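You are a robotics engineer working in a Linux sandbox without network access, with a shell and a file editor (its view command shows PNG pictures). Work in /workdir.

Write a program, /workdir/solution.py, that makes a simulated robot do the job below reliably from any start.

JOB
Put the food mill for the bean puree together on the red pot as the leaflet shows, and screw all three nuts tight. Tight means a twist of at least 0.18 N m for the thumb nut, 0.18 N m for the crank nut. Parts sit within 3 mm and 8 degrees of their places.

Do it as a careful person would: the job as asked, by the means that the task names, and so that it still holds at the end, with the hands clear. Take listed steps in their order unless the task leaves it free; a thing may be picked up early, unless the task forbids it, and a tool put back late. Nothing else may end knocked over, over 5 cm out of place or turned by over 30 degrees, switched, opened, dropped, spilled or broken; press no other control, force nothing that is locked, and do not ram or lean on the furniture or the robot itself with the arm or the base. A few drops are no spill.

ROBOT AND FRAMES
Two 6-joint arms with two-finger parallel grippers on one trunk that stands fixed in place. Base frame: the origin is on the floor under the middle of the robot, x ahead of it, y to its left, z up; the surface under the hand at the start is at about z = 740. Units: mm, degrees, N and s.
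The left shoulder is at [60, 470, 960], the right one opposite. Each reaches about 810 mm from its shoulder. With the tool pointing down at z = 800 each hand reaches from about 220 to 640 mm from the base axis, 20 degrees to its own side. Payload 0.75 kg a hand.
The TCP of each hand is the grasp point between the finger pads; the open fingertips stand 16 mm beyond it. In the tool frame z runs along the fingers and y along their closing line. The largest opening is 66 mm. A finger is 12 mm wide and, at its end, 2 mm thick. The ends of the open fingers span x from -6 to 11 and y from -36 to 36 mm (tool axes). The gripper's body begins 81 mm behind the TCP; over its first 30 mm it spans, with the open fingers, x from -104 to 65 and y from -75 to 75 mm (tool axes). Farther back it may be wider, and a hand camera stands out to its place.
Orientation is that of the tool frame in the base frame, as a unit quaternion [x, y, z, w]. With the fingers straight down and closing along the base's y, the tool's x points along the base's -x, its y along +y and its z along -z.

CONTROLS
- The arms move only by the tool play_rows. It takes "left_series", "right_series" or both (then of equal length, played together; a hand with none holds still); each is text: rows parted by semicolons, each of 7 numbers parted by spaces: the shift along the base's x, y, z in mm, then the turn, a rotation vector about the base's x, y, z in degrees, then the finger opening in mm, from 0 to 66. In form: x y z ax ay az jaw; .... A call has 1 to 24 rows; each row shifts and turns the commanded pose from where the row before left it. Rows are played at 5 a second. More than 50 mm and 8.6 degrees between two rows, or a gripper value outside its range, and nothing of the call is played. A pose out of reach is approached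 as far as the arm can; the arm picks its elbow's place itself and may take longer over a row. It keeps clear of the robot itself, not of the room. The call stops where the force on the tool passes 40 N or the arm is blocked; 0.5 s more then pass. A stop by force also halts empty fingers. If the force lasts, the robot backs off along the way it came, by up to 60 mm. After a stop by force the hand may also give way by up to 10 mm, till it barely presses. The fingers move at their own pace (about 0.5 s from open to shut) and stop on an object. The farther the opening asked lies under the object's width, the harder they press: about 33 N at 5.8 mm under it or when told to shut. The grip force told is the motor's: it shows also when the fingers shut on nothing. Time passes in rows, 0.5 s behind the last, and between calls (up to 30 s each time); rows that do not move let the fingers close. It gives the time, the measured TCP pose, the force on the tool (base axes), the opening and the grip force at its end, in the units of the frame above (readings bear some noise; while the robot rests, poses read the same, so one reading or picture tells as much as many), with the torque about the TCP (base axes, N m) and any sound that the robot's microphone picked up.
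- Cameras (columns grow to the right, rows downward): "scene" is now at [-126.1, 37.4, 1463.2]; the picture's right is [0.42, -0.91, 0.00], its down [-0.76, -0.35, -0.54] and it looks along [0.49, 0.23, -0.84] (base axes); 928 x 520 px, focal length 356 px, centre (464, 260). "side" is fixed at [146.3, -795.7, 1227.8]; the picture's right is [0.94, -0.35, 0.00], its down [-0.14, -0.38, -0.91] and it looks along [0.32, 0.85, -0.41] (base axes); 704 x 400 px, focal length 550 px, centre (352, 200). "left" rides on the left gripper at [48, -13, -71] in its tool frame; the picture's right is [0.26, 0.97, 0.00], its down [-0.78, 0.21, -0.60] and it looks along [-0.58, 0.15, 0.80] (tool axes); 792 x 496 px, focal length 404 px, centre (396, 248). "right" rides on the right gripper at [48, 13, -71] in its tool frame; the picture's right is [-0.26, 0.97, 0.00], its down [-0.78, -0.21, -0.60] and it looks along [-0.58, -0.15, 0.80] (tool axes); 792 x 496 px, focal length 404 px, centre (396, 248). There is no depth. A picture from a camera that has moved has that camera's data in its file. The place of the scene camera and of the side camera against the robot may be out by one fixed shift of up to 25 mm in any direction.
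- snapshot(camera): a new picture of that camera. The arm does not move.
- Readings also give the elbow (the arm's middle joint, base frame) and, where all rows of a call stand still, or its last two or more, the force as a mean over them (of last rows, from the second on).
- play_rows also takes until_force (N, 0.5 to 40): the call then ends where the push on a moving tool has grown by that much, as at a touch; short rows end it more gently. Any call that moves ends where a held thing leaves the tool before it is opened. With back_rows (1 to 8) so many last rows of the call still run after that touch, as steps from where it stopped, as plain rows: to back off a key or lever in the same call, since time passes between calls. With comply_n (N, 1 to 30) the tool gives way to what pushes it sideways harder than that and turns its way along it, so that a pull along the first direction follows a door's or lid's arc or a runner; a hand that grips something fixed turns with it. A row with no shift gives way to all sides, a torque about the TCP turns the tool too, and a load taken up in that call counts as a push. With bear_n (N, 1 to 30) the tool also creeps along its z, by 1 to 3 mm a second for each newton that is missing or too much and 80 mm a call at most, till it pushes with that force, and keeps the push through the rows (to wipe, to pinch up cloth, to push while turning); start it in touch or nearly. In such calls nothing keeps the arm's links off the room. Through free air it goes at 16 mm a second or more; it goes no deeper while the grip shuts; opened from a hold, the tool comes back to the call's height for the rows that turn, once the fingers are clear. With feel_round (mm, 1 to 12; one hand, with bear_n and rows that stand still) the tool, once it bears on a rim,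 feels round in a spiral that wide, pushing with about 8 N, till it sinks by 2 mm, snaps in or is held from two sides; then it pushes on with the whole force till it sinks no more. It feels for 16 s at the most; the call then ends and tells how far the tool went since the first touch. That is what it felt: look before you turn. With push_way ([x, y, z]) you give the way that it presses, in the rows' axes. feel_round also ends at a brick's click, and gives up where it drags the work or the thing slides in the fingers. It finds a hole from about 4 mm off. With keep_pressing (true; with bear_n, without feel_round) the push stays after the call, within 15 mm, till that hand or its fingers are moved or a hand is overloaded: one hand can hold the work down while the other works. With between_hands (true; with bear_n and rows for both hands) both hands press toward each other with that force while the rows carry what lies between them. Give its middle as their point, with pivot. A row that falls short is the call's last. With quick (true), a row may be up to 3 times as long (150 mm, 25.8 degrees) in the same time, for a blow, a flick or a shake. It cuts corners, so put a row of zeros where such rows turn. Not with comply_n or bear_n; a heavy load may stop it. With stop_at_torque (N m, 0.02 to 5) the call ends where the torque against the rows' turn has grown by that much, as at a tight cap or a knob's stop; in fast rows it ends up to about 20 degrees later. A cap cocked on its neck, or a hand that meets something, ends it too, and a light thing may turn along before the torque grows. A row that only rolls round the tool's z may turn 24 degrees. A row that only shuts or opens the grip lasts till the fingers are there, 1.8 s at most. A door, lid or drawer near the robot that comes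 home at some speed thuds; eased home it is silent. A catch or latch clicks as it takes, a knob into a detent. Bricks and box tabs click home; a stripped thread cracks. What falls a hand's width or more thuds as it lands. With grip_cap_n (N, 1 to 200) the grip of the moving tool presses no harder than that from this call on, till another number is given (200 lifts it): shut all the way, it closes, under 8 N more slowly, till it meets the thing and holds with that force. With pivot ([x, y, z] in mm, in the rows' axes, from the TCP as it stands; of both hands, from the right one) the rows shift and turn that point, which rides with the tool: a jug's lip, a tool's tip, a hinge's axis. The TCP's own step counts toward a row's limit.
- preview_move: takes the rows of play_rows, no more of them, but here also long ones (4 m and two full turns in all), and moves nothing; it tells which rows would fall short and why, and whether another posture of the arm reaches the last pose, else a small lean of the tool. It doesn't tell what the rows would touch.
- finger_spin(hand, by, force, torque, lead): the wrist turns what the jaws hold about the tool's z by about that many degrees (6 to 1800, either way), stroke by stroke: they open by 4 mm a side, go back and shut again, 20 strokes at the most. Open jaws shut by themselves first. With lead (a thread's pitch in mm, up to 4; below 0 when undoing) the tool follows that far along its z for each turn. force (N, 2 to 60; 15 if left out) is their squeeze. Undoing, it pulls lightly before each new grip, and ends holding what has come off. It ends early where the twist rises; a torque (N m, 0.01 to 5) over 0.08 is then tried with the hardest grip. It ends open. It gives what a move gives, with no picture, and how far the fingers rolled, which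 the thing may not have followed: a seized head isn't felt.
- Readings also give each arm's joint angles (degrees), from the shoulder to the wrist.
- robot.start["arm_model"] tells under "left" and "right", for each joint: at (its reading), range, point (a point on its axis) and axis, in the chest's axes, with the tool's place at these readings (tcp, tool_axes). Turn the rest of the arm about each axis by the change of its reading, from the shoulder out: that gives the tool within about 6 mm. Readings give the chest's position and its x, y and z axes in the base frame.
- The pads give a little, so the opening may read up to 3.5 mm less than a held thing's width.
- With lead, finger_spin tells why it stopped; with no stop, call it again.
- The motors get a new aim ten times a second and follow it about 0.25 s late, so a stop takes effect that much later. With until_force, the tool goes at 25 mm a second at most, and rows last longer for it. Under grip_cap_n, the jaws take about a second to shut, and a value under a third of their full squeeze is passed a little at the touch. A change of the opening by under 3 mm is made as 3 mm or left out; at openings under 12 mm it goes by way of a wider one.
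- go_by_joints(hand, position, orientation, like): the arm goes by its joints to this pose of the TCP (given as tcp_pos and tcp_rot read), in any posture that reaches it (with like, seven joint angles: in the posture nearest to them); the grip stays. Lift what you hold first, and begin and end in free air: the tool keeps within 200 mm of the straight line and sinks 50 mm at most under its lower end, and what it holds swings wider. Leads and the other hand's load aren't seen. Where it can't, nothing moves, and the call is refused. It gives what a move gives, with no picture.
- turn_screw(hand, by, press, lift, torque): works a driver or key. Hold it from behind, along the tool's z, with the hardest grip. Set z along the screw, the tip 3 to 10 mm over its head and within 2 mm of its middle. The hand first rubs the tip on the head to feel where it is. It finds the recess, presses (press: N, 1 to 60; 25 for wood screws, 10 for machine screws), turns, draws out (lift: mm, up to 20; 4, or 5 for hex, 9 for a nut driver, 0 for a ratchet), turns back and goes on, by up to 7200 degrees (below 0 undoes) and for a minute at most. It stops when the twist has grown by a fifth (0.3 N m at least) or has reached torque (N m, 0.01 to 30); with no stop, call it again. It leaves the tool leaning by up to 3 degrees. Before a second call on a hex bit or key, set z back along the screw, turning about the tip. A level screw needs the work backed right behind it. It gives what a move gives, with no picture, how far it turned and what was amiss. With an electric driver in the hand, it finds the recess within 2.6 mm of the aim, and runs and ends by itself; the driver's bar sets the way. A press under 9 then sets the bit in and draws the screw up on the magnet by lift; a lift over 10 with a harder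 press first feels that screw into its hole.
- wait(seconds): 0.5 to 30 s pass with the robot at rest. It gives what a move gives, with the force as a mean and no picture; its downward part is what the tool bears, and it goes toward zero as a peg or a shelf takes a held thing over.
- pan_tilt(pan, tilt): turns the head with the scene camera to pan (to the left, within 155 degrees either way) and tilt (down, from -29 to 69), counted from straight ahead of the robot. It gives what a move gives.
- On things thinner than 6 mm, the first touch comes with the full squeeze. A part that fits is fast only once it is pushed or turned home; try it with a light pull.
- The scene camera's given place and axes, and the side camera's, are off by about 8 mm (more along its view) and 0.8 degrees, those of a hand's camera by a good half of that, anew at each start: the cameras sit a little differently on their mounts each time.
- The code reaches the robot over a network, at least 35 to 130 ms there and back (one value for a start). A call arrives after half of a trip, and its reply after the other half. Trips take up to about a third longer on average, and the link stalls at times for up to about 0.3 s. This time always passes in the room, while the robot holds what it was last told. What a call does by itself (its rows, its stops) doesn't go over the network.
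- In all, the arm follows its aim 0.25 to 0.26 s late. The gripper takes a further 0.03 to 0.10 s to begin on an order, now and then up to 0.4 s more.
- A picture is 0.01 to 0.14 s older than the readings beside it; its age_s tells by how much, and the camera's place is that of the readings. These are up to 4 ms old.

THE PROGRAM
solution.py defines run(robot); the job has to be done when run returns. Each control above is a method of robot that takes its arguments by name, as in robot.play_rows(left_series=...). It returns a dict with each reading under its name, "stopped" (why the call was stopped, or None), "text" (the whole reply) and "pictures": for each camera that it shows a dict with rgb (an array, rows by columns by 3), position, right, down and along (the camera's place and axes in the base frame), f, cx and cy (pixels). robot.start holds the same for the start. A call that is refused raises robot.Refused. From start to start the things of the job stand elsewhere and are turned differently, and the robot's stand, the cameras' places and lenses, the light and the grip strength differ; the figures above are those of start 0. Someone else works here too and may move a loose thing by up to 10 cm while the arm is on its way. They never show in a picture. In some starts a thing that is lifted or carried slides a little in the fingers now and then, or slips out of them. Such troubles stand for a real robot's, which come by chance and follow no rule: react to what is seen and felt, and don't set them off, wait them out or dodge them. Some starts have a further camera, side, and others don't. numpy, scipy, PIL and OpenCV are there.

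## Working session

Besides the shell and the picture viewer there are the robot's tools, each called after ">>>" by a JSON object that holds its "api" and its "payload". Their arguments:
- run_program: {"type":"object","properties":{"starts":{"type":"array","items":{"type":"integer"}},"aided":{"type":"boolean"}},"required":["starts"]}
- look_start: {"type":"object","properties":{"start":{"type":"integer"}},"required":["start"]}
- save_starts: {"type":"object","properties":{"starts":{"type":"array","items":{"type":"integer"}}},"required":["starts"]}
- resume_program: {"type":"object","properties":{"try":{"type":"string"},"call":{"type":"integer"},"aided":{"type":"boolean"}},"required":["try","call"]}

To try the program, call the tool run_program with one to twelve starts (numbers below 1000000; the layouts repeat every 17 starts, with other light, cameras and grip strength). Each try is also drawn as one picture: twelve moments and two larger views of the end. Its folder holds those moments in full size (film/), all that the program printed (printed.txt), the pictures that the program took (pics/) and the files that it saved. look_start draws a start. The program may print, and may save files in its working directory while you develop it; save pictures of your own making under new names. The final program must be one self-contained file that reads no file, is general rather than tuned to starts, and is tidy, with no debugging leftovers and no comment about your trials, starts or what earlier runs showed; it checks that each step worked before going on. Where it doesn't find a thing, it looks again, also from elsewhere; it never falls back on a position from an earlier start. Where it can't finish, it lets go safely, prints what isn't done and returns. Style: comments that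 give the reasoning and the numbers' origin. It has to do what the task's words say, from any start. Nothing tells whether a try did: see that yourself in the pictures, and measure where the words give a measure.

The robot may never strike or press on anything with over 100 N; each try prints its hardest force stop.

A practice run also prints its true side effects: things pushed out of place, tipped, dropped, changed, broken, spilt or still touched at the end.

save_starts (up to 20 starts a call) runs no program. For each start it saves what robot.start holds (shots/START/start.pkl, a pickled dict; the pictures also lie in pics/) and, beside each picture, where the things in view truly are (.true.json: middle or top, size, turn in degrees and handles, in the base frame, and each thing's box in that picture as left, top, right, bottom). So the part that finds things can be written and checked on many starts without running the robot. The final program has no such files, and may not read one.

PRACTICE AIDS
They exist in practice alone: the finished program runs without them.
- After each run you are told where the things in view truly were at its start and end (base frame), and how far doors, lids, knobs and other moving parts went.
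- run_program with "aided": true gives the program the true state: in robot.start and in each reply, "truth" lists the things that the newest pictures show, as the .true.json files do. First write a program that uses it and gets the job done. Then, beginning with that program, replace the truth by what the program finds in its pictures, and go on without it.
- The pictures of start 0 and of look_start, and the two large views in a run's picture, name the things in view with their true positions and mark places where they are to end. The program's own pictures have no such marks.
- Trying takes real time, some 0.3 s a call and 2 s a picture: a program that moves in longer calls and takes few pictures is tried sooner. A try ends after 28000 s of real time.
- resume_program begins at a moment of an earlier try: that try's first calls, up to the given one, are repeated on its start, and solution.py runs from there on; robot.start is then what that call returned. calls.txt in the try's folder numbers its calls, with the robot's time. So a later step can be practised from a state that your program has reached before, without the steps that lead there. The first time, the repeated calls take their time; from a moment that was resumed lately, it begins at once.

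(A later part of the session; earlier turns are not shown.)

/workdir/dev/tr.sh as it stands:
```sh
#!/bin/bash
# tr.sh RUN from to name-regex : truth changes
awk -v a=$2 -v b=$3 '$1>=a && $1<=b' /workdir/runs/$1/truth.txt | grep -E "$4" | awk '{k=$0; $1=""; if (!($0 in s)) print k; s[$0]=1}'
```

>>> {"api": "run_program", "payload": {"starts": [35,37,38,40,41,45,47,48], "aided": true}}

```text
start 35: the program ran to its end; ended at 1854 s after 946 calls; force stops 0; side effects: none; picture: runs/026_start35/film.png
truly, at the start (base frame, mm): enamel pot middle [386.0, 275.0, 782.0], turned -92.0 degrees; mill bowl middle [500.0, 660.0, 790.0], turned -94.0 degrees; sieve disc middle [647.0, -141.0, 749.0], turned -116.0 degrees; mill paddle middle [380.0, 93.0, 792.0], turned -81.0 degrees; spacer bush middle [418.0, -7.0, 761.0], turned 57.0 degrees; bridge bar middle [298.0, 515.0, 745.0], turned 57.0 degrees; crank middle [242.0, 109.0, 763.0], turned 97.0 degrees; thumb nut middle [256.0, 3.0, 749.0], turned 168.0 degrees; thumb nut middle [404.0, -86.0, 749.0], turned -4.0 degrees; crank nut middle [524.0, -145.0, 751.0], turned -169.0 degrees; leaflet middle [693.0, 178.0, 873.0], turned -80.0 degrees
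truly, at the end (base frame, mm): enamel pot middle [310.0, 257.0, 782.0], turned -95.0 degrees; mill bowl middle [312.0, 257.0, 817.0], turned -96.0 degrees; sieve disc middle [311.0, 257.0, 779.0], turned -34.0 degrees; mill paddle middle [310.0, 256.0, 825.0], turned -101.0 degrees; spacer bush middle [311.0, 255.0, 824.0], turned 105.0 degrees; bridge bar middle [311.0, 256.0, 850.0], turned -96.0 degrees; crank middle [308.0, 222.0, 879.0], turned -94.0 degrees; thumb nut middle [323.0, 370.0, 864.0], turned 68.0 degrees; thumb nut middle [300.0, 145.0, 864.0], turned -19.0 degrees; crank nut middle [310.0, 255.0, 876.0], turned -105.0 degrees; rice pan middle [312.0, -464.0, 761.0], turned -90.0 degrees; pan rack middle [330.0, -654.0, 796.0], turned -90.0 degrees; bean pan middle [510.0, -448.0, 761.0], turned -90.0 degrees; small inner pot middle [560.0, -654.0, 810.0], turned -90.0 degrees
Trouble with the bridge bar: the bridge bar is not seen lying on its seat.
Trouble with the bridge bar: the bridge bar is not seen lying on its seat.
The mill is together and tight.

start 37: the program ran to its end; ended at 1506 s after 784 calls; force stops 0; side effects: none; picture: runs/026_start37/film.png
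truly, at the start (base frame, mm): enamel pot middle [519.0, 190.0, 782.0], turned -84.0 degrees; mill bowl middle [535.0, 493.0, 790.0], turned 85.0 degrees; sieve disc middle [594.0, -218.0, 749.0], turned 172.0 degrees; mill paddle middle [561.0, -38.0, 792.0], turned -124.0 degrees; spacer bush middle [351.0, -222.0, 761.0], turned 14.0 degrees; bridge bar middle [333.0, 455.0, 745.0], turned 89.0 degrees; crank middle [312.0, 162.0, 763.0], turned -108.0 degrees; thumb nut middle [368.0, -73.0, 749.0], turned 4.0 degrees; thumb nut middle [425.0, -224.0, 749.0], turned -80.0 degrees; crank nut middle [449.0, -59.0, 751.0], turned 164.0 degrees
truly, at the end (base frame, mm): enamel pot middle [479.0, 199.0, 782.0], turned -112.0 degrees; mill bowl middle [480.0, 199.0, 817.0], turned 66.0 degrees; sieve disc middle [480.0, 198.0, 779.0], turned -107.0 degrees; mill paddle middle [480.0, 198.0, 825.0], turned -117.0 degrees; spacer bush middle [480.0, 199.0, 824.0], turned 91.0 degrees; bridge bar middle [480.0, 199.0, 850.0], turned 66.0 degrees; crank middle [469.0, 167.0, 879.0], turned -109.0 degrees; thumb nut middle [527.0, 301.0, 864.0], turned -61.0 degrees; thumb nut middle [433.0, 96.0, 864.0], turned 90.0 degrees; crank nut middle [480.0, 198.0, 876.0], turned -124.0 degrees; rice pan middle [362.0, -564.0, 761.0], turned -90.0 degrees; pan rack middle [380.0, -754.0, 796.0], turned -90.0 degrees; bean pan middle [560.0, -548.0, 761.0], turned -90.0 degrees; small inner pot middle [610.0, -754.0, 810.0], turned -90.0 degrees
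The mill is together and tight.

start 38: the program ran to its end; ended at 1818 s after 922 calls; force stops 0; side effects: none; picture: runs/026_start38/film.png
truly, at the start (base frame, mm): enamel pot middle [555.0, 130.0, 782.0], turned -87.0 degrees; mill bowl middle [601.0, 411.0, 790.0], turned 92.0 degrees; sieve disc middle [649.0, -291.0, 749.0], turned -25.0 degrees; mill paddle middle [624.0, -76.0, 792.0], turned -44.0 degrees; spacer bush middle [324.0, -215.0, 761.0], turned 157.0 degrees; bridge bar middle [390.0, 415.0, 745.0], turned -54.0 degrees; crank middle [383.0, 137.0, 763.0], turned -81.0 degrees; thumb nut middle [525.0, -267.0, 749.0], turned 120.0 degrees; thumb nut middle [346.0, -282.0, 749.0], turned -120.0 degrees; crank nut middle [500.0, -116.0, 751.0], turned -126.0 degrees
truly, at the end (base frame, mm): enamel pot middle [394.0, 174.0, 782.0], turned -88.0 degrees; mill bowl middle [396.0, 173.0, 817.0], turned 89.0 degrees; sieve disc middle [396.0, 174.0, 779.0], turned 72.0 degrees; mill paddle middle [396.0, 173.0, 825.0], turned -96.0 degrees; spacer bush middle [396.0, 173.0, 824.0], turned 150.0 degrees; bridge bar middle [396.0, 174.0, 850.0], turned 89.0 degrees; crank middle [396.0, 140.0, 879.0], turned -89.0 degrees; thumb nut middle [393.0, 60.0, 864.0], turned -151.0 degrees; thumb nut middle [398.0, 286.0, 864.0], turned 121.0 degrees; crank nut middle [396.0, 173.0, 876.0], turned -137.0 degrees; rice pan middle [412.0, -614.0, 761.0], turned -90.0 degrees; pan rack middle [430.0, -804.0, 796.0], turned -90.0 degrees; bean pan middle [610.0, -598.0, 761.0], turned -90.0 degrees
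Trouble with the bridge bar: the bridge bar is not seen lying on its seat.
The mill is together and tight.

start 40: the program ran to its end; ended at 1519 s after 799 calls; force stops 0; side effects: none; picture: runs/026_start40/film.png
truly, at the start (base frame, mm): enamel pot middle [541.0, 115.0, 782.0], turned 0.0 degrees; mill bowl middle [562.0, 456.0, 790.0], turned 173.0 degrees; sieve disc middle [567.0, -338.0, 749.0], turned -131.0 degrees; mill paddle middle [558.0, -105.0, 792.0], turned -60.0 degrees; spacer bush middle [352.0, -413.0, 761.0], turned 47.0 degrees; bridge bar middle [345.0, 365.0, 745.0], turned 89.0 degrees; crank middle [291.0, 138.0, 763.0], turned 69.0 degrees; thumb nut middle [314.0, -166.0, 749.0], turned -137.0 degrees; thumb nut middle [417.0, -372.0, 749.0], turned -119.0 degrees; crank nut middle [346.0, -110.0, 751.0], turned -59.0 degrees; rice pan middle [362.0, -664.0, 761.0], turned -90.0 degrees; bean pan middle [560.0, -648.0, 761.0], turned -90.0 degrees
truly, at the end (base frame, mm): enamel pot middle [455.0, 132.0, 782.0], turned 40.0 degrees; mill bowl middle [455.0, 130.0, 817.0], turned -140.0 degrees; sieve disc middle [454.0, 131.0, 779.0], turned -107.0 degrees; mill paddle middle [453.0, 131.0, 825.0], turned -143.0 degrees; spacer bush middle [453.0, 131.0, 824.0], turned 177.0 degrees; bridge bar middle [454.0, 131.0, 850.0], turned -140.0 degrees; crank middle [429.0, 108.0, 879.0], turned -136.0 degrees; thumb nut middle [368.0, 57.0, 864.0], turned 91.0 degrees; thumb nut middle [541.0, 203.0, 864.0], turned 57.0 degrees; crank nut middle [453.0, 131.0, 876.0], turned -62.0 degrees; rice pan middle [362.0, -664.0, 761.0], turned -90.0 degrees; bean pan middle [560.0, -648.0, 761.0], turned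 -90.0 degrees; pan rack middle [380.0, -854.0, 796.0], turned -90.0 degrees
The mill is together and tight.

start 41: the program ran to its end; ended at 1756 s after 904 calls; force stops 0; side effects: none; picture: runs/026_start41/film.png
truly, at the start (base frame, mm): enamel pot middle [422.0, 83.0, 782.0], turned -88.0 degrees; mill bowl middle [463.0, 405.0, 790.0], turned -99.0 degrees; sieve disc middle [289.0, -367.0, 749.0], turned -91.0 degrees; mill paddle middle [560.0, -98.0, 792.0], turned -87.0 degrees; spacer bush middle [539.0, -268.0, 761.0], turned 104.0 degrees; bridge bar middle [268.0, 360.0, 745.0], turned 113.0 degrees; crank middle [294.0, -100.0, 763.0], turned 57.0 degrees; thumb nut middle [250.0, 72.0, 749.0], turned -1.0 degrees; thumb nut middle [450.0, -231.0, 749.0], turned -2.0 degrees; crank nut middle [579.0, -211.0, 751.0], turned 136.0 degrees; leaflet middle [730.0, 54.0, 873.0], turned -90.0 degrees; bean pan middle [510.0, -648.0, 761.0], turned -90.0 degrees; rice pan middle [312.0, -664.0, 761.0], turned -90.0 degrees
truly, at the end (base frame, mm): enamel pot middle [404.0, 156.0, 782.0], turned -87.0 degrees; mill bowl middle [405.0, 155.0, 817.0], turned -88.0 degrees; sieve disc middle [406.0, 154.0, 779.0], turned 22.0 degrees; mill paddle middle [405.0, 153.0, 825.0], turned -93.0 degrees; spacer bush middle [405.0, 153.0, 824.0], turned -50.0 degrees; bridge bar middle [406.0, 154.0, 850.0], turned 92.0 degrees; crank middle [408.0, 119.0, 879.0], turned -86.0 degrees; thumb nut middle [401.0, 268.0, 864.0], turned 2.0 degrees; thumb nut middle [409.0, 42.0, 864.0], turned -63.0 degrees; crank nut middle [405.0, 153.0, 876.0], turned -43.0 degrees; rice pan middle [312.0, -664.0, 761.0], turned -90.0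 degrees; bean pan middle [510.0, -648.0, 761.0], turned -90.0 degrees; pan rack middle [330.0, -854.0, 796.0], turned -90.0 degrees
The mill is together and tight.

start 45: the program ran to its end; ended at 1636 s after 840 calls; force stops 0; side effects: none; picture: runs/026_start45/film.png
truly, at the start (base frame, mm): enamel pot middle [551.0, 195.0, 782.0], turned -86.0 degrees; mill bowl middle [561.0, 525.0, 790.0], turned 66.0 degrees; sieve disc middle [508.0, -265.0, 749.0], turned -77.0 degrees; mill paddle middle [495.0, -16.0, 792.0], turned -24.0 degrees; spacer bush middle [326.0, 217.0, 761.0], turned 105.0 degrees; bridge bar middle [332.0, 397.0, 745.0], turned 84.0 degrees; crank middle [368.0, -85.0, 763.0], turned 100.0 degrees; thumb nut middle [358.0, -204.0, 749.0], turned 92.0 degrees; thumb nut middle [387.0, 41.0, 749.0], turned -108.0 degrees; crank nut middle [537.0, -142.0, 751.0], turned -121.0 degrees
truly, at the end (base frame, mm): enamel pot middle [491.0, 208.0, 782.0], turned -116.0 degrees; mill bowl middle [492.0, 206.0, 817.0], turned 64.0 degrees; sieve disc middle [493.0, 206.0, 779.0], turned -11.0 degrees; mill paddle middle [493.0, 206.0, 825.0], turned -119.0 degrees; spacer bush middle [494.0, 206.0, 824.0], turned 68.0 degrees; bridge bar middle [493.0, 207.0, 850.0], turned 64.0 degrees; crank middle [481.0, 175.0, 879.0], turned -112.0 degrees; thumb nut middle [443.0, 104.0, 864.0], turned -115.0 degrees; thumb nut middle [541.0, 308.0, 864.0], turned -104.0 degrees; crank nut middle [493.0, 205.0, 876.0], turned -24.0 degrees; rice pan middle [412.0, -564.0, 761.0], turned -90.0 degrees; pan rack middle [430.0, -754.0, 796.0], turned -90.0 degrees; bean pan middle [610.0, -548.0, 761.0], turned -90.0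 degrees
Trouble with the crank nut: the crank is not seen by the right hand.
The mill is together and tight.

start 47: the program ran to its end; ended at 1555 s after 818 calls; force stops 0; side effects: none; picture: runs/026_start47/film.png
truly, at the start (base frame, mm): enamel pot middle [538.0, 220.0, 782.0], turned -88.0 degrees; mill bowl middle [569.0, 507.0, 790.0], turned 91.0 degrees; sieve disc middle [578.0, -158.0, 749.0], turned -115.0 degrees; mill paddle middle [571.0, 17.0, 792.0], turned 47.0 degrees; spacer bush middle [327.0, -48.0, 761.0], turned 63.0 degrees; bridge bar middle [340.0, 543.0, 745.0], turned -99.0 degrees; crank middle [336.0, 101.0, 763.0], turned 168.0 degrees; thumb nut middle [354.0, 168.0, 749.0], turned 105.0 degrees; thumb nut middle [343.0, -212.0, 749.0], turned -142.0 degrees; crank nut middle [442.0, -157.0, 751.0], turned 138.0 degrees
truly, at the end (base frame, mm): enamel pot middle [471.0, 205.0, 782.0], turned -99.0 degrees; mill bowl middle [473.0, 204.0, 817.0], turned 80.0 degrees; sieve disc middle [473.0, 204.0, 779.0], turned 26.0 degrees; mill paddle middle [472.0, 203.0, 825.0], turned -106.0 degrees; spacer bush middle [473.0, 203.0, 824.0], turned 76.0 degrees; bridge bar middle [473.0, 204.0, 850.0], turned 80.0 degrees; crank middle [468.0, 170.0, 879.0], turned -98.0 degrees; thumb nut middle [493.0, 315.0, 864.0], turned 2.0 degrees; thumb nut middle [452.0, 93.0, 864.0], turned 31.0 degrees; crank nut middle [472.0, 203.0, 876.0], turned 20.0 degrees; rice pan middle [412.0, -514.0, 761.0], turned -90.0 degrees; pan rack middle [430.0, -704.0, 796.0], turned -90.0 degrees; bean pan middle [610.0, -498.0, 761.0], turned -90.0 degrees; small inner pot middle [660.0, -704.0, 810.0], turned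 -90.0 degrees
The mill is together and tight.

start 48: the program ran to its end; ended at 1768 s after 878 calls; force stops 0; side effects: none; picture: runs/026_start48/film.png
truly, at the start (base frame, mm): enamel pot middle [517.0, 263.0, 782.0], turned -84.0 degrees; mill bowl middle [480.0, 583.0, 790.0], turned 94.0 degrees; sieve disc middle [310.0, -152.0, 749.0], turned 47.0 degrees; mill paddle middle [588.0, 33.0, 792.0], turned -122.0 degrees; spacer bush middle [340.0, 36.0, 761.0], turned -169.0 degrees; bridge bar middle [316.0, 405.0, 745.0], turned -91.0 degrees; crank middle [320.0, 96.0, 763.0], turned 10.0 degrees; thumb nut middle [538.0, -137.0, 749.0], turned 4.0 degrees; thumb nut middle [429.0, 67.0, 749.0], turned -176.0 degrees; crank nut middle [379.0, -24.0, 751.0], turned -124.0 degrees
truly, at the end (base frame, mm): enamel pot middle [424.0, 209.0, 782.0], turned -78.0 degrees; mill bowl middle [426.0, 210.0, 817.0], turned 101.0 degrees; sieve disc middle [425.0, 211.0, 779.0], turned 118.0 degrees; mill paddle middle [425.0, 210.0, 825.0], turned -83.0 degrees; spacer bush middle [425.0, 209.0, 824.0], turned -71.0 degrees; bridge bar middle [425.0, 211.0, 850.0], turned 101.0 degrees; crank middle [433.0, 177.0, 879.0], turned -76.0 degrees; thumb nut middle [447.0, 99.0, 864.0], turned -132.0 degrees; thumb nut middle [405.0, 321.0, 864.0], turned 122.0 degrees; crank nut middle [425.0, 210.0, 876.0], turned -62.0 degrees; rice pan middle [362.0, -514.0, 761.0], turned -90.0 degrees; pan rack middle [380.0, -704.0, 796.0], turned -90.0 degrees; bean pan middle [560.0, -498.0, 761.0], turned -90.0 degrees; small inner pot middle [610.0, -704.0, 810.0], turned -90.0 degrees
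The mill is together and tight.
```

View /workdir/runs/026_start38/film.png

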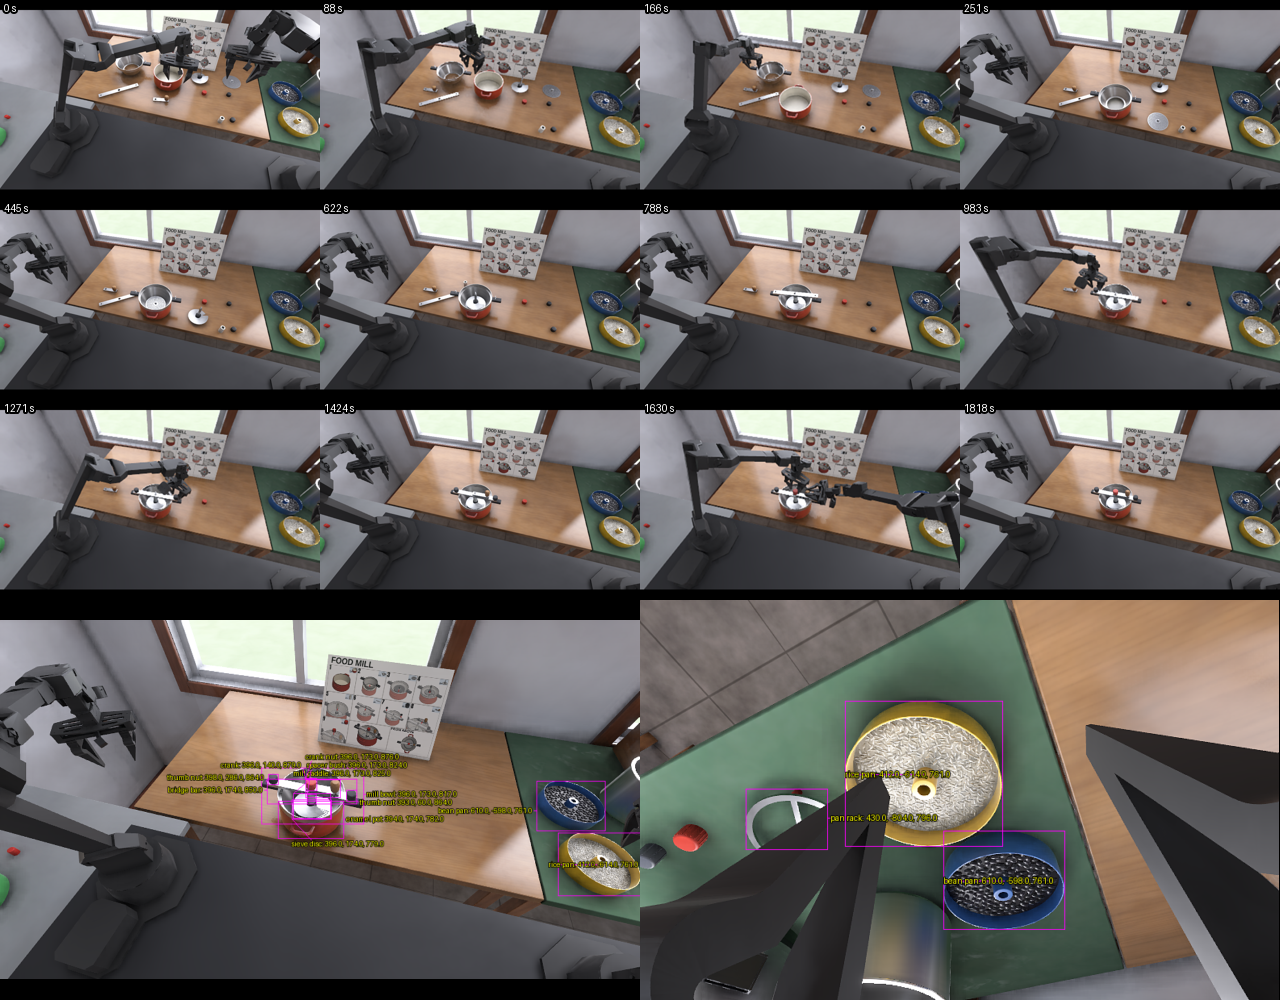

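```bash
cd /workdir && for r in 35 37 38 40 41 45 47 48; do echo "== $r"; grep -E "TROUBLE|SOUND|STOPPED|shaft|askew|tighten|missed|blocker|site|fork off|not seen|refuted" runs/026_start$r/notes.txt | cut -c1-170; done
```

```text
== 35
[6 34s] site pot at [385.67 275.33] 88.34 to [304. 264.] 88.34 []
[26 100s] site pot at [308.5  261.79] 85.11 to [308.5  261.79] 85.11 ['crank']
[26 100s] blocker crank
[33 123s] site pot at [309.7  261.74] 85.09 to [309.7  261.74] 85.09 ['crank']
[33 123s] blocker crank
[40 153s] site pot at [310.9  263.23] 85.42 to [310.9  263.23] 85.42 ['crank']
[40 153s] blocker crank
[64 214s] site pot at [311.25 263.4 ] 85.38 to [311.25 263.4 ] 85.38 []
[293 664s] shaft 4.4
[300 677s] TROUBLE the bridge bar is not seen lying on its seat
[337 743s]   yaw was missed by -4.8
[362 795s]   yaw was missed by 3.6
[362 795s] TROUBLE the bridge bar is not seen lying on its seat
[406 871s] shaft 4.4
[518 1074s] tighten 0.06 [0.   0.12 0.22 0.17 0.29 0.28 0.24 0.27 0.12 0.28 0.27]
[526 1081s] tighten 0.06 [0.   0.27 0.38]
[673 1394s] tighten 0.05 [0.   0.23 0.28 0.25 0.33 0.34]
[680 1402s] bowl askew -4.1
[695 1426s] bowl askew -0.89
[728 1483s] crank askew -2.45
[809 1634s] fork off by [-3.49  2.51 -2.31 -0.4   0.14  0.07]
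[810 1635s] fork off by [-3.45  1.68 -2.25 -0.43  0.63  0.62]
[826 1663s] fork off by [ 1.53 -1.8   4.98  0.43  0.14 -0.21]
[899 1784s] fork off by [-7.94  3.44 -3.66  0.47  1.08  1.25]
[900 1786s] fork off by [-6.16  1.93  0.46  0.11 -0.13  0.88]
[915 1799s] tighten 0.09 [ 0.   -0.03  0.19  0.24  0.19  0.26  0.27  0.27  0.3   0.31  0.31]
[924 1818s] crank askew -8.65
[939 1841s] crank askew -1.87
[941 1844s] bowl askew -0.29
== 37
[6 34s] site pot at [512.06 187.87] 96.22 to [472. 192.] 66.22 []
[29 84s] site pot at [474.27 196.99] 67.94 to [474.27 196.99] 67.94 []
[385 789s] tighten 0.05 [0.   0.18 0.25 0.28 0.33 0.34]
[507 1018s] tighten 0.04 [0.   0.26 0.38]
[514 1027s] bowl askew -2.64
[550 1087s] crank askew -1.35
[625 1255s] fork off by [-3.39  1.64 -4.98  0.16  0.44  0.42]
[626 1256s] fork off by [-1.09 -0.81 -5.35 -1.57 -0.26 -0.12]
[634 1271s] fork off by [-1.33  2.58  4.79  0.09 -1.37 -0.26]
[635 1272s] fork off by [-4.41  2.55 -0.56  0.11 -0.01  0.49]
[668 1321s] fork off by [ 0.77 -1.53 -3.83  0.31  0.78 -0.22]
[732 1424s] fork off by [-5.7   3.21 -0.66  1.62  0.37  0.7 ]
[733 1426s] fork off by [-2.4   3.37  5.69  0.63 -0.17  0.34]
[734 1428s] fork off by [ 1.82  1.43  4.03 -0.83 -1.9  -0.2 ]
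[748 1441s] tighten 0.05 [0.   0.05 0.19 0.21 0.22 0.26 0.29 0.32 0.31]
[759 1464s] crank askew -9.56
[776 1492s] crank askew 1.27
[778 1495s] bowl askew -2.29
== 38
[6 37s] site pot at [550.27 123.25] 92.37 to [376. 168.] 92.37 ['crank']
[6 37s] blocker crank
[29 88s] site pot at [551.94 125.4 ] 91.83 to [388. 168.] 91.83 []
[53 142s] site pot at [389.44 170.81] 92.68 to [389.44 170.81] 92.68 []
[344 752s] shaft 4.6
[351 766s] TROUBLE the bridge bar is not seen lying on its seat
[520 1086s] tighten 0.05 [0.   0.15 0.21 0.23 0.27 0.29 0.39]
[657 1351s] tighten 0.08 [0.   0.22 0.29 0.31 0.36]
[664 1361s] bowl askew -1.81
[697 1418s] crank askew 1.71
[789 1599s] fork off by [-2.54  2.74 -1.86 -0.18  0.29  0.17]
[892 1766s] fork off by [-11.8    6.68  -1.99  -0.26   1.22   1.23]
[893 1768s] fork off by [-10.62   5.66   0.02   0.25   0.87   1.59]
[905 1783s] tighten 0.08 [0.   0.15 0.24 0.33 0.34]
[915 1805s] crank askew -2.47
[917 1808s] bowl askew -1.91
== 40
[6 36s] site pot at [543.29 106.21] 177.74 to [460. 132.] -137.26 []
[29 95s] site pot at [459.23 126.81] -141.17 to [459.23 126.81] -141.17 []
[264 532s] shaft 4.8
[391 777s] tighten 0.05 [0.   0.36 0.39]
[525 1024s] tighten 0.03 [0.   0.22 0.23 0.34 0.35]
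[532 1033s] bowl askew -1.16
[576 1118s] crank askew -5.69
[737 1432s] fork off by [ 3.46 -1.45 -3.1   0.19 -0.04 -0.65]
[755 1449s] tighten 0.05 [0.   0.09 0.15 0.15 0.2  0.23 0.23 0.27 0.29 0.29 0.26]
[757 1451s] fork off by [-4.65  4.35  3.33  0.2   0.89  1.06]
[769 1462s] tighten 0.05 [0.   0.21 0.28 0.33 0.28 0.33 0.34]
[779 1483s] crank askew -17.89
[792 1505s] crank askew -0.31
[794 1508s] bowl askew 0.76
== 41
[6 37s] site pot at [419.66  84.6 ] 91.06 to [400. 156.] 91.06 []
[26 112s] site pot at [401.7  156.98] 92.31 to [401.7  156.98] 92.31 []
[306 667s] shaft 4.5
[446 937s] tighten 0.05 [0.   0.13 0.26 0.26 0.31 0.3  0.37]
[575 1189s] tighten 0.06 [0.   0.16 0.2  0.26 0.29 0.36]
[582 1198s] bowl askew -9.38
[596 1222s] bowl askew -1.21
[650 1336s] crank askew -1.3
[737 1503s] fork off by [-1.8   3.1  -1.93 -0.32 -0.22  0.27]
[755 1533s] fork off by [-1.33  0.95  4.48  0.26 -0.33  0.18]
[784 1580s] fork off by [ 1.57 -1.93 -3.82 -0.25  0.11 -0.29]
[856 1684s] tighten 0.06 [0.   0.12 0.13 0.19 0.13 0.2  0.2  0.2  0.24 0.23 0.21]
[858 1686s] fork off by [-6.29  2.32 -0.98  0.57  0.82  1.28]
[873 1699s] tighten 0.06 [0.   0.2  0.2  0.18 0.25 0.27 0.27 0.29 0.32 0.3  0.32]
[883 1722s] crank askew -8.33
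[897 1744s] crank askew -1.57
[899 1746s] bowl askew -1.37
== 45
[6 35s] site pot at [545.33 188.43] 94.09 to [484. 204.] 64.09 []
[24 90s] site pot at [483.1 202.9] 62.84 to [483.1 202.9] 62.84 []
[58 153s] blocker crank
[400 851s] tighten 0.11 [0.   0.19 0.22 0.24 0.27 0.29 0.25 0.27 0.3  0.35]
[528 1101s] tighten 0.07 [0.   0.29 0.3  0.41]
[535 1109s] bowl askew 0.41
[579 1185s] crank askew -9.69
[592 1206s] crank askew 0.02
[640 1300s] TROUBLE the crank is not seen by the right hand
[657 1332s] crank askew -0.59
[689 1390s] fork off by [-2.41  3.46 -1.4   0.26  0.14  0.23]
[704 1416s] fork off by [-0.99  0.17  4.77  0.05 -0.57  0.02]
[721 1446s] fork off by [ 1.24 -2.38 -5.07 -0.08  0.2  -0.13]
[759 1508s] fork off by [-1.24 -0.44 -4.14  0.79  1.22  0.54]
[781 1550s] fork off by [-9.36  5.38  4.3   0.35 -0.49  1.01]
[782 1552s] fork off by [-9.73  4.68 -6.59 -0.01  0.27  0.73]
[797 1566s] tighten 0.09 [0.   0.15 0.18 0.18 0.2  0.23 0.25 0.24 0.26 0.25 0.31]
[799 1568s] fork off by [ 2.91  0.62  7.35  0.42 -0.46 -0.39]
[809 1578s] tighten 0.09 [0.   0.11 0.14 0.21 0.34 0.36]
[819 1600s] crank askew -7.96
[832 1621s] crank askew 0.45
[834 1625s] bowl askew -0.15
== 47
[6 34s] site pot at [537.3  216.69] 91.35 to [472. 204.] 76.35 []
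[27 88s] site pot at [462.26 208.89] 80.63 to [462.26 208.89] 80.63 ['thumb nut']
[27 88s] blocker thumb nut
[50 138s] site pot at [461.01 208.31] 81.14 to [461.01 208.31] 81.14 []
[260 543s] shaft 4.5
[369 756s] tighten 0.04 [0.   0.2  0.28 0.25 0.34 0.42]
[506 1023s] tighten 0.04 [0.   0.24 0.32 0.36]
[513 1032s] bowl askew -5.3
[527 1054s] bowl askew -1.51
[569 1129s] crank askew 6.06
[650 1291s] fork off by [-2.69  2.9  -1.61  0.34  0.14 -0.02]
[651 1293s] fork off by [-3.95  2.61 -1.76 -0.2   0.63  0.17]
[660 1309s] fork off by [ 0.71  0.96  6.67  0.56 -0.45  0.36]
[661 1311s] fork off by [ 1.6  -0.44  5.15 -0.35 -1.6   0.69]
[688 1358s] fork off by [ 1.08 -1.07 -4.11  0.2   1.33  0.28]
[689 1360s] fork off by [ 4.1  -2.12  1.16  0.12 -0.2  -0.37]
[701 1377s] fork off by [-0.45  0.53  4.52  0.37 -0.09 -0.28]
[719 1409s] fork off by [-1.77 -0.04 -4.87 -0.71 -0.91 -0.11]
[773 1492s] fork off by [-5.32  4.46 -1.42 -0.02  0.18  0.67]
[774 1494s] fork off by [-4.61  3.29  2.8  -0.   -0.28  0.45]
[775 1496s] fork off by [-3.41  0.63 -2.45 -0.08 -0.01  0.53]
[790 1510s] tighten 0.05 [0.   0.17 0.2  0.19 0.21 0.19 0.21 0.28 0.26 0.28 0.28]
[800 1519s] tighten 0.05 [0.   0.23 0.27 0.3  0.33]
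[811 1542s] crank askew -2.11
[813 1545s] bowl askew -1.58
== 48
[6 33s] site pot at [517.   259.47] 95.16 to [436. 216.] 95.16 ['thumb nut']
[6 33s] blocker thumb nut
[31 111s] site pot at [512.24 263.78] 95.76 to [424. 204.] 95.76 []
[53 162s] site pot at [419.79 210.48] 101.46 to [419.79 210.48] 101.46 []
[436 952s] tighten 0.07 [0.   0.32 0.35]
[558 1190s] tighten 0.08 [0.   0.16 0.23 0.29 0.34]
[565 1198s] bowl askew -13.97
[579 1222s] bowl askew -1.23
[637 1388s] crank askew -5.12
[708 1513s] fork off by [-0.62  3.15 -2.73 -0.53  0.11  0.02]
[732 1555s] fork off by [-0.96 -0.08  5.31  0.2   0.14  0.34]
[733 1557s] fork off by [ 1.3   0.38  4.87  0.9  -0.36 -0.3 ]
[748 1583s] fork off by [-0.61 -1.25 -5.32 -0.06  0.49 -0.01]
[763 1609s] fork off by [-0.57 -0.18  6.69  0.85 -0.3   0.33]
[785 1649s] fork off by [ 0.02  0.08 -4.36  0.59  0.33 -0.42]
[795 1663s] fork off by [-3.18  1.23  3.21  0.39 -0.28  0.35]
[811 1678s] tighten 0.07 [0.   0.12 0.15 0.13 0.17 0.19 0.17 0.2  0.27 0.24 0.15]
[813 1679s] fork off by [-5.64  2.71  1.19 -0.33 -0.77  0.69]
[814 1681s] fork off by [-6.08  2.01 -8.85 -0.32  0.08  0.6 ]
[830 1697s] tighten 0.07 [0.   0.23 0.28 0.23 0.25 0.27 0.21 0.15 0.22 0.26 0.22]
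[847 1712s] tighten 0.07 [0.   0.19 0.26 0.23 0.27 0.31 0.27 0.31 0.24 0.35 0.26]
[857 1733s] crank askew -6.68
[871 1756s] crank askew -1.23
[873 1758s] bowl askew -0.69
```

```bash
cd /workdir && awk -F'[][ ]' '$2>=268 && $2<=415' runs/026_start35/notes.txt | grep -v "in hand was" | cut -c1-150; dev/tr.sh 026_start35 280 415 'bridge|paddle'
```

```text
[274 630s] gripped bridge bar 25.5 [-0.36  0.   -0.41]
[279 639s] seen [True, None, True, None]
[281 642s] seen [True, None, True, None]
[283 644s] seen [True, None, True, None]
[283 644s] lined up [-0.36 -0.1  26.48 -0.02  0.34  0.07]
[284 647s] pushed to 15 [ 1.34 -0.71 15.51  0.05  0.4   0.03]
[284 647s] pushed to 15 [ 1.34 -0.71 15.51  0.05  0.4   0.03]
[285 649s] pushed to 3 [ 1.84  1.25  9.89  0.38 -0.25 -0.24]
[286 653s] pushed to 3 [ 1.95  1.31  9.7   0.55 -0.24 -0.08]
[288 657s] inserted [ 1.25  1.5  10.03  0.98  0.5   0.  ]
[293 664s] shaft 4.4
[300 677s] seen [True, True, True, None]
[300 677s]   moved bridge bar 0.61 0.96 [ 1.03 -1.49  8.95  0.63  4.51  0.8 ]
[300 677s] placed bridge bar [-0.92  0.57  9.4 ] 4.5 0.69
[300 677s] TROUBLE the bridge bar is not seen lying on its seat
[308 692s] seen [True, True, True, None]
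[308 692s]   moved bridge bar 0.6 0.94 [ 0.67 -1.28  8.89  0.4   4.44  0.68]
[308 692s] placed bridge bar [-0.81  0.59  9.45] 4.34 0.91
[308 692s] === checkpoint 5_1 call 308 cpu 158
[312 704s] plan bridge bar ('left', 0, 0, 0, False)
[320 716s] gripped bridge bar 25.5 [ 0.23 -0.    0.92]
[324 720s] seen [True, None, True, None]
[326 723s] seen [True, None, True, None]
[328 725s] seen [True, None, True, None]
[330 729s] lined up [-0.07  0.1  24.62  0.12  0.1   0.01]
[331 731s] pushed to 15 [ 0.59  1.39 16.33  0.35  0.01  0.14]
[331 731s] pushed to 15 [ 0.59  1.39 16.33  0.35  0.01  0.14]
[332 734s] pushed to 3 [ 1.94  2.99 11.15  0.68 -0.15 -0.04]
[333 737s] pushed to 3 [ 2.64  3.4  11.14  1.35 -0.77 -0.05]
[335 741s] inserted [ 2.02  3.71 10.69  0.88  5.21 -0.01]
[337 743s]   yaw was missed by -4.8
[337 743s] seen [True, None, True, None]
[340 750s] lined up [ 0.08 -0.17 26.69  0.43 -0.07 -0.16]
[341 752s] pushed to 15 [ 1.2  -0.85 20.91  0.24  0.05  0.14]
[342 756s] pushed to 15 [ 2.62  2.27 20.99  0.76 -0.38  0.32]
[344 762s] pushed to 3 [ 2.15  1.87 10.63  0.64 -0.18  0.28]
[345 766s] pushed to 3 [ 2.23  2.79 10.41  1.27 -0.85  0.29]
[347 770s] inserted [ 3.29  3.36 10.73  1.12 -5.3   0.26]
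[349 772s] seen [True, None, True, None]
[352 778s] lined up [ 0.19 -1.13 26.3   0.05  0.14 -0.31]
[353 780s] pushed to 15 [ 0.27 -1.35 17.12  0.2   0.13 -0.35]
[353 780s] pushed to 15 [ 0.27 -1.35 17.12  0.2   0.13 -0.35]
[354 783s] pushed to 3 [ 0.38 -0.78 10.53  0.19  0.12 -0.3 ]
[355 786s] pushed to 3 [ 2.05 -0.24  3.82  0.11  0.02 -0.39]
[356 788s] pushed to -3.0 [ 1.89  0.5  -0.99  0.21 -0.23 -0.34]
[356 788s] pushed to -3.0 [ 1.89  0.5  -0.99  0.21 -0.23 -0.34]
[357 788s] inserted [ 2.16  0.39 -0.42  0.33  0.12 -0.89]
[362 795s]   yaw was missed by 3.6
[362 795s] seen [True, True, True, None]
[362 795s] placed bridge bar [-0.73  0.3  -0.07] 0.25 -8.42
[362 795s] TROUBLE the bridge bar is not seen lying on its seat
[370 810s] seen [True, True, True, None]
[370 810s] placed bridge bar [-1.34  0.45 -0.11] 0.1 -8.34
[370 810s] === checkpoint 5_2 call 370 cpu 165
[374 822s] plan bridge bar ('left', 0, 0, 0, False)
[382 833s] gripped bridge bar 25.5 [-0.26 -0.    0.16]
[386 838s] seen [True, None, True, None]
[388 840s] seen [True, None, True, None]
[391 844s] seen [True, None, True, None]
[394 849s] lined up [-0.47 -1.06 24.9  -0.    0.17 -0.57]
[395 851s] pushed to 15 [ 1.58  1.22 13.92  0.15  0.14  0.2 ]
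[395 851s] pushed to 15 [ 1.58  1.22 13.92  0.15  0.14  0.2 ]
[396 853s] pushed to 3 [ 1.72  2.34  9.84  0.63 -0.02  0.18]
[397 857s] pushed to 3 [ 2.09  2.29  9.5   0.56 -0.59  0.33]
[399 861s] inserted [1.34 2.37 9.4  0.84 0.06 0.05]
[406 871s] shaft 4.4
[413 884s] seen [True, True, True, None]
[413 884s] placed bridge bar [-0.02  1.26 -0.05] 0.07 1.12
[413 884s] === checkpoint 6_2 call 413 cpu 168
280 mill paddle [311.0, 257.0, 825.0] yaw -95.0 tilt 0 [773.0, 877.0]
280 bridge bar [309.0, 258.0, 896.0] yaw -95.0 tilt 0 [890.0, 901.0]
282 bridge bar [310.0, 257.0, 877.0] yaw -95.0 tilt 1 [871.0, 883.0]
284 bridge bar [309.0, 256.0, 866.0] yaw -95.0 tilt 1 [860.0, 872.0]
285 mill paddle [312.0, 257.0, 825.0] yaw -95.0 tilt 1 [772.0, 878.0]
285 bridge bar [311.0, 255.0, 861.0] yaw -95.0 tilt 1 [854.0, 867.0]
286 mill paddle [312.0, 257.0, 825.0] yaw -95.0 tilt 0 [773.0, 878.0]
286 bridge bar [311.0, 255.0, 861.0] yaw -95.0 tilt 1 [855.0, 867.0]
287 mill paddle [311.0, 257.0, 825.0] yaw -95.0 tilt 0 [773.0, 878.0]
287 bridge bar [311.0, 255.0, 861.0] yaw -95.0 tilt 1 [854.0, 868.0]
293 mill paddle [310.0, 257.0, 825.0] yaw -95.0 tilt 1 [772.0, 879.0]
293 bridge bar [309.0, 256.0, 861.0] yaw -95.0 tilt 5 [845.0, 876.0]
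294 mill paddle [310.0, 258.0, 825.0] yaw -95.0 tilt 0 [773.0, 878.0]
294 bridge bar [310.0, 256.0, 860.0] yaw -95.0 tilt 5 [845.0, 876.0]
295 bridge bar [309.0, 256.0, 860.0] yaw -95.0 tilt 5 [845.0, 876.0]
297 mill paddle [310.0, 258.0, 825.0] yaw -95.0 tilt 0 [773.0, 877.0]
320 mill paddle [309.0, 258.0, 825.0] yaw -95.0 tilt 0 [773.0, 878.0]
320 bridge bar [309.0, 257.0, 860.0] yaw -95.0 tilt 5 [845.0, 876.0]
321 mill paddle [309.0, 258.0, 825.0] yaw -95.0 tilt 0 [773.0, 877.0]
321 bridge bar [309.0, 258.0, 916.0] yaw -95.0 tilt 5 [899.0, 932.0]
323 bridge bar [313.0, 283.0, 904.0] yaw -96.0 tilt 0 [898.0, 910.0]
325 bridge bar [309.0, 258.0, 897.0] yaw -96.0 tilt 0 [891.0, 902.0]
327 bridge bar [309.0, 257.0, 876.0] yaw -95.0 tilt 0 [871.0, 881.0]
329 bridge bar [308.0, 258.0, 876.0] yaw -96.0 tilt 0 [870.0, 881.0]
330 bridge bar [310.0, 258.0, 875.0] yaw -96.0 tilt 0 [870.0, 881.0]
331 bridge bar [311.0, 257.0, 867.0] yaw -96.0 tilt 3 [856.0, 878.0]
332 bridge bar [312.0, 256.0, 862.0] yaw -96.0 tilt 5 [845.0, 878.0]
333 bridge bar [313.0, 255.0, 862.0] yaw -96.0 tilt 5 [845.0, 878.0]
336 bridge bar [309.0, 256.0, 879.0] yaw -96.0 tilt 1 [873.0, 884.0]
338 bridge bar [309.0, 259.0, 878.0] yaw -101.0 tilt 1 [873.0, 884.0]
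339 bridge bar [311.0, 258.0, 878.0] yaw -101.0 tilt 0 [873.0, 883.0]
340 bridge bar [309.0, 257.0, 878.0] yaw -101.0 tilt 0 [873.0, 883.0]
341 bridge bar [308.0, 257.0, 872.0] yaw -101.0 tilt 0 [867.0, 877.0]
342 bridge bar [311.0, 255.0, 872.0] yaw -101.0 tilt 0 [867.0, 877.0]
343 mill paddle [309.0, 258.0, 825.0] yaw -94.0 tilt 0 [773.0, 877.0]
343 bridge bar [311.0, 255.0, 869.0] yaw -101.0 tilt 2 [860.0, 878.0]
344 mill paddle [309.0, 257.0, 825.0] yaw -94.0 tilt 0 [773.0, 878.0]
344 bridge bar [311.0, 255.0, 862.0] yaw -101.0 tilt 5 [845.0, 879.0]
345 mill paddle [309.0, 257.0, 825.0] yaw -94.0 tilt 0 [772.0, 878.0]
345 bridge bar [312.0, 255.0, 862.0] yaw -101.0 tilt 5 [845.0, 879.0]
346 mill paddle [310.0, 257.0, 825.0] yaw -94.0 tilt 1 [772.0, 879.0]
346 bridge bar [312.0, 254.0, 862.0] yaw -101.0 tilt 5 [845.0, 879.0]
348 mill paddle [309.0, 257.0, 825.0] yaw -94.0 tilt 0 [773.0, 877.0]
348 bridge bar [309.0, 258.0, 878.0] yaw -101.0 tilt 0 [873.0, 884.0]
350 bridge bar [309.0, 257.0, 880.0] yaw -101.0 tilt 0 [874.0, 885.0]
352 bridge bar [307.0, 258.0, 877.0] yaw -101.0 tilt 0 [872.0, 883.0]
353 bridge bar [307.0, 258.0, 868.0] yaw -101.0 tilt 2 [858.0, 878.0]
354 bridge bar [307.0, 257.0, 862.0] yaw -101.0 tilt 5 [845.0, 878.0]
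355 mill paddle [309.0, 256.0, 825.0] yaw -93.0 tilt 1 [772.0, 879.0]
355 bridge bar [308.0, 256.0, 855.0] yaw -102.0 tilt 2 [845.0, 865.0]
356 bridge bar [308.0, 256.0, 850.0] yaw -102.0 tilt 1 [845.0, 855.0]
358 mill paddle [308.0, 257.0, 825.0] yaw -93.0 tilt 1 [772.0, 878.0]
358 bridge bar [308.0, 256.0, 850.0] yaw -102.0 tilt 0 [845.0, 856.0]
359 mill paddle [309.0, 256.0, 825.0] yaw -93.0 tilt 1 [772.0, 878.0]
359 bridge bar [308.0, 256.0, 850.0] yaw -102.0 tilt 0 [845.0, 855.0]
383 mill paddle [309.0, 257.0, 825.0] yaw -93.0 tilt 0 [773.0, 877.0]
383 bridge bar [308.0, 255.0, 905.0] yaw -102.0 tilt 0 [899.0, 910.0]
385 bridge bar [310.0, 285.0, 905.0] yaw -94.0 tilt 0 [899.0, 910.0]
387 bridge bar [310.0, 259.0, 897.0] yaw -93.0 tilt 0 [892.0, 902.0]
389 bridge bar [310.0, 256.0, 896.0] yaw -93.0 tilt 0 [891.0, 901.0]
390 bridge bar [308.0, 258.0, 878.0] yaw -93.0 tilt 0 [873.0, 883.0]
392 bridge bar [308.0, 258.0, 877.0] yaw -93.0 tilt 0 [872.0, 882.0]
393 bridge bar [308.0, 258.0, 876.0] yaw -93.0 tilt 0 [870.0, 881.0]
394 bridge bar [307.0, 258.0, 875.0] yaw -94.0 tilt 0 [870.0, 881.0]
395 bridge bar [310.0, 256.0, 865.0] yaw -93.0 tilt 0 [859.0, 870.0]
396 mill paddle [309.0, 257.0, 825.0] yaw -93.0 tilt 0 [773.0, 878.0]
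396 bridge bar [310.0, 255.0, 861.0] yaw -93.0 tilt 1 [855.0, 867.0]
406 mill paddle [309.0, 257.0, 825.0] yaw -93.0 tilt 1 [772.0, 879.0]
406 bridge bar [308.0, 257.0, 850.0] yaw -93.0 tilt 0 [845.0, 855.0]
407 mill paddle [307.0, 257.0, 826.0] yaw -93.0 tilt 0 [773.0, 879.0]
407 bridge bar [308.0, 258.0, 850.0] yaw -93.0 tilt 0 [845.0, 855.0]
408 mill paddle [307.0, 256.0, 825.0] yaw -93.0 tilt 0 [773.0, 878.0]
410 mill paddle [307.0, 256.0, 825.0] yaw -93.0 tilt 0 [773.0, 877.0]
```

```bash
cd /workdir && awk -F'[][ ]' '$2>=325 && $2<=400' runs/026_start38/notes.txt | grep -v "in hand was" | cut -c1-150; dev/tr.sh 026_start38 330 400 'bridge|paddle'
```

```text
[325 718s] seen [True, None, None, None]
[328 722s] seen [True, None, True, True]
[331 727s] lined up [ 0.34  1.82 23.69  0.49 -0.29 -0.03]
[332 729s] pushed to 15 [-0.64 -0.93 14.7  -0.31  0.05  0.31]
[332 729s] pushed to 15 [-0.64 -0.93 14.7  -0.31  0.05  0.31]
[333 732s] pushed to 3 [ 0.94  0.74 10.68  0.01 -0.44  0.15]
[334 736s] pushed to 3 [ 1.39  0.76 10.68  0.17 -0.28  0.15]
[336 740s] inserted [ 0.57  0.49 10.3   0.37 -1.    0.27]
[344 752s] shaft 4.6
[351 766s] seen [True, True, True, None]
[351 766s]   moved bridge bar 0.53 0.94 [-3.13 -1.19  8.53  0.93 -4.85 -0.75]
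[351 766s] placed bridge bar [0.37 0.41 9.98] 4.84 1.13
[351 766s] TROUBLE the bridge bar is not seen lying on its seat
[359 781s] seen [True, True, True, None]
[359 781s]   moved bridge bar 0.56 0.94 [-3.22 -1.05  8.34  0.73 -4.8  -0.71]
[359 781s] placed bridge bar [ 0.28  0.41 10.01] 4.76 0.89
[359 781s] === checkpoint 5_1 call 359 cpu 121
[363 793s] plan bridge bar ('left', 0, 0, 0, False)
[370 804s] gripped bridge bar 25.5 [-0.39 -0.   -1.12]
[374 808s] seen [True, None, None, None]
[376 811s] seen [None, None, None, None]
[378 813s] seen [True, None, True, None]
[380 817s] lined up [-0.47 -0.23 25.39  0.08  0.42 -0.11]
[381 820s] pushed to 15 [ 0.54  0.01 15.38  0.16  0.18  0.23]
[381 820s] pushed to 15 [ 0.54  0.01 15.38  0.16  0.18  0.23]
[382 822s] pushed to 3 [ 1.39  0.18  4.97  0.25 -0.22 -0.08]
[382 822s] pushed to 3 [ 1.39  0.18  4.97  0.25 -0.22 -0.08]
[383 824s] pushed to -3.0 [ 0.83 -0.16 -0.43  0.25 -0.22 -0.07]
[383 824s] pushed to -3.0 [ 0.83 -0.16 -0.43  0.25 -0.22 -0.07]
[384 824s] inserted [ 0.22 -0.25 -0.25  0.33  0.04  0.04]
[389 830s] seen [True, True, True, None]
[389 830s] placed bridge bar [-0.26  0.3   0.4 ] 0.07 -0.41
[389 830s] === checkpoint 6_1 call 389 cpu 124
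[393 841s] plan thumb nut ('right', 30, 0, 0, array([310., -32.]))
330 mill paddle [393.0, 173.0, 825.0] yaw -87.0 tilt 0 [773.0, 877.0]
330 bridge bar [392.0, 176.0, 874.0] yaw 93.0 tilt 1 [869.0, 879.0]
331 bridge bar [396.0, 175.0, 874.0] yaw 93.0 tilt 0 [868.0, 880.0]
332 bridge bar [393.0, 176.0, 865.0] yaw 93.0 tilt 1 [860.0, 870.0]
333 mill paddle [393.0, 172.0, 825.0] yaw -87.0 tilt 1 [771.0, 880.0]
333 bridge bar [394.0, 174.0, 861.0] yaw 93.0 tilt 1 [855.0, 867.0]
334 mill paddle [393.0, 172.0, 826.0] yaw -87.0 tilt 1 [772.0, 879.0]
334 bridge bar [394.0, 173.0, 861.0] yaw 93.0 tilt 1 [855.0, 867.0]
335 mill paddle [393.0, 172.0, 825.0] yaw -87.0 tilt 0 [772.0, 878.0]
335 bridge bar [394.0, 174.0, 861.0] yaw 93.0 tilt 1 [854.0, 868.0]
336 mill paddle [393.0, 172.0, 825.0] yaw -87.0 tilt 1 [772.0, 879.0]
336 bridge bar [394.0, 174.0, 861.0] yaw 93.0 tilt 1 [853.0, 869.0]
337 mill paddle [392.0, 173.0, 825.0] yaw -87.0 tilt 1 [772.0, 878.0]
337 bridge bar [393.0, 175.0, 861.0] yaw 93.0 tilt 1 [854.0, 868.0]
338 mill paddle [393.0, 172.0, 825.0] yaw -87.0 tilt 0 [773.0, 877.0]
338 bridge bar [393.0, 175.0, 860.0] yaw 93.0 tilt 5 [845.0, 876.0]
344 mill paddle [393.0, 172.0, 825.0] yaw -87.0 tilt 0 [773.0, 878.0]
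346 mill paddle [394.0, 172.0, 825.0] yaw -87.0 tilt 1 [772.0, 879.0]
346 bridge bar [393.0, 174.0, 860.0] yaw 93.0 tilt 5 [845.0, 876.0]
347 bridge bar [394.0, 174.0, 860.0] yaw 93.0 tilt 5 [845.0, 876.0]
348 mill paddle [394.0, 172.0, 825.0] yaw -87.0 tilt 0 [773.0, 877.0]
370 mill paddle [394.0, 172.0, 825.0] yaw -87.0 tilt 0 [773.0, 878.0]
371 bridge bar [392.0, 176.0, 912.0] yaw 93.0 tilt 4 [898.0, 927.0]
372 bridge bar [392.0, 176.0, 913.0] yaw 93.0 tilt 4 [898.0, 927.0]
373 bridge bar [392.0, 201.0, 906.0] yaw 92.0 tilt 1 [900.0, 913.0]
375 bridge bar [393.0, 175.0, 896.0] yaw 92.0 tilt 1 [890.0, 902.0]
377 bridge bar [394.0, 174.0, 877.0] yaw 92.0 tilt 1 [872.0, 883.0]
379 bridge bar [393.0, 175.0, 876.0] yaw 92.0 tilt 1 [870.0, 882.0]
381 bridge bar [394.0, 174.0, 866.0] yaw 93.0 tilt 1 [861.0, 872.0]
382 mill paddle [394.0, 173.0, 825.0] yaw -87.0 tilt 0 [773.0, 877.0]
382 bridge bar [394.0, 173.0, 856.0] yaw 92.0 tilt 1 [850.0, 861.0]
383 mill paddle [393.0, 173.0, 825.0] yaw -87.0 tilt 0 [773.0, 878.0]
383 bridge bar [393.0, 174.0, 850.0] yaw 92.0 tilt 0 [845.0, 855.0]
```

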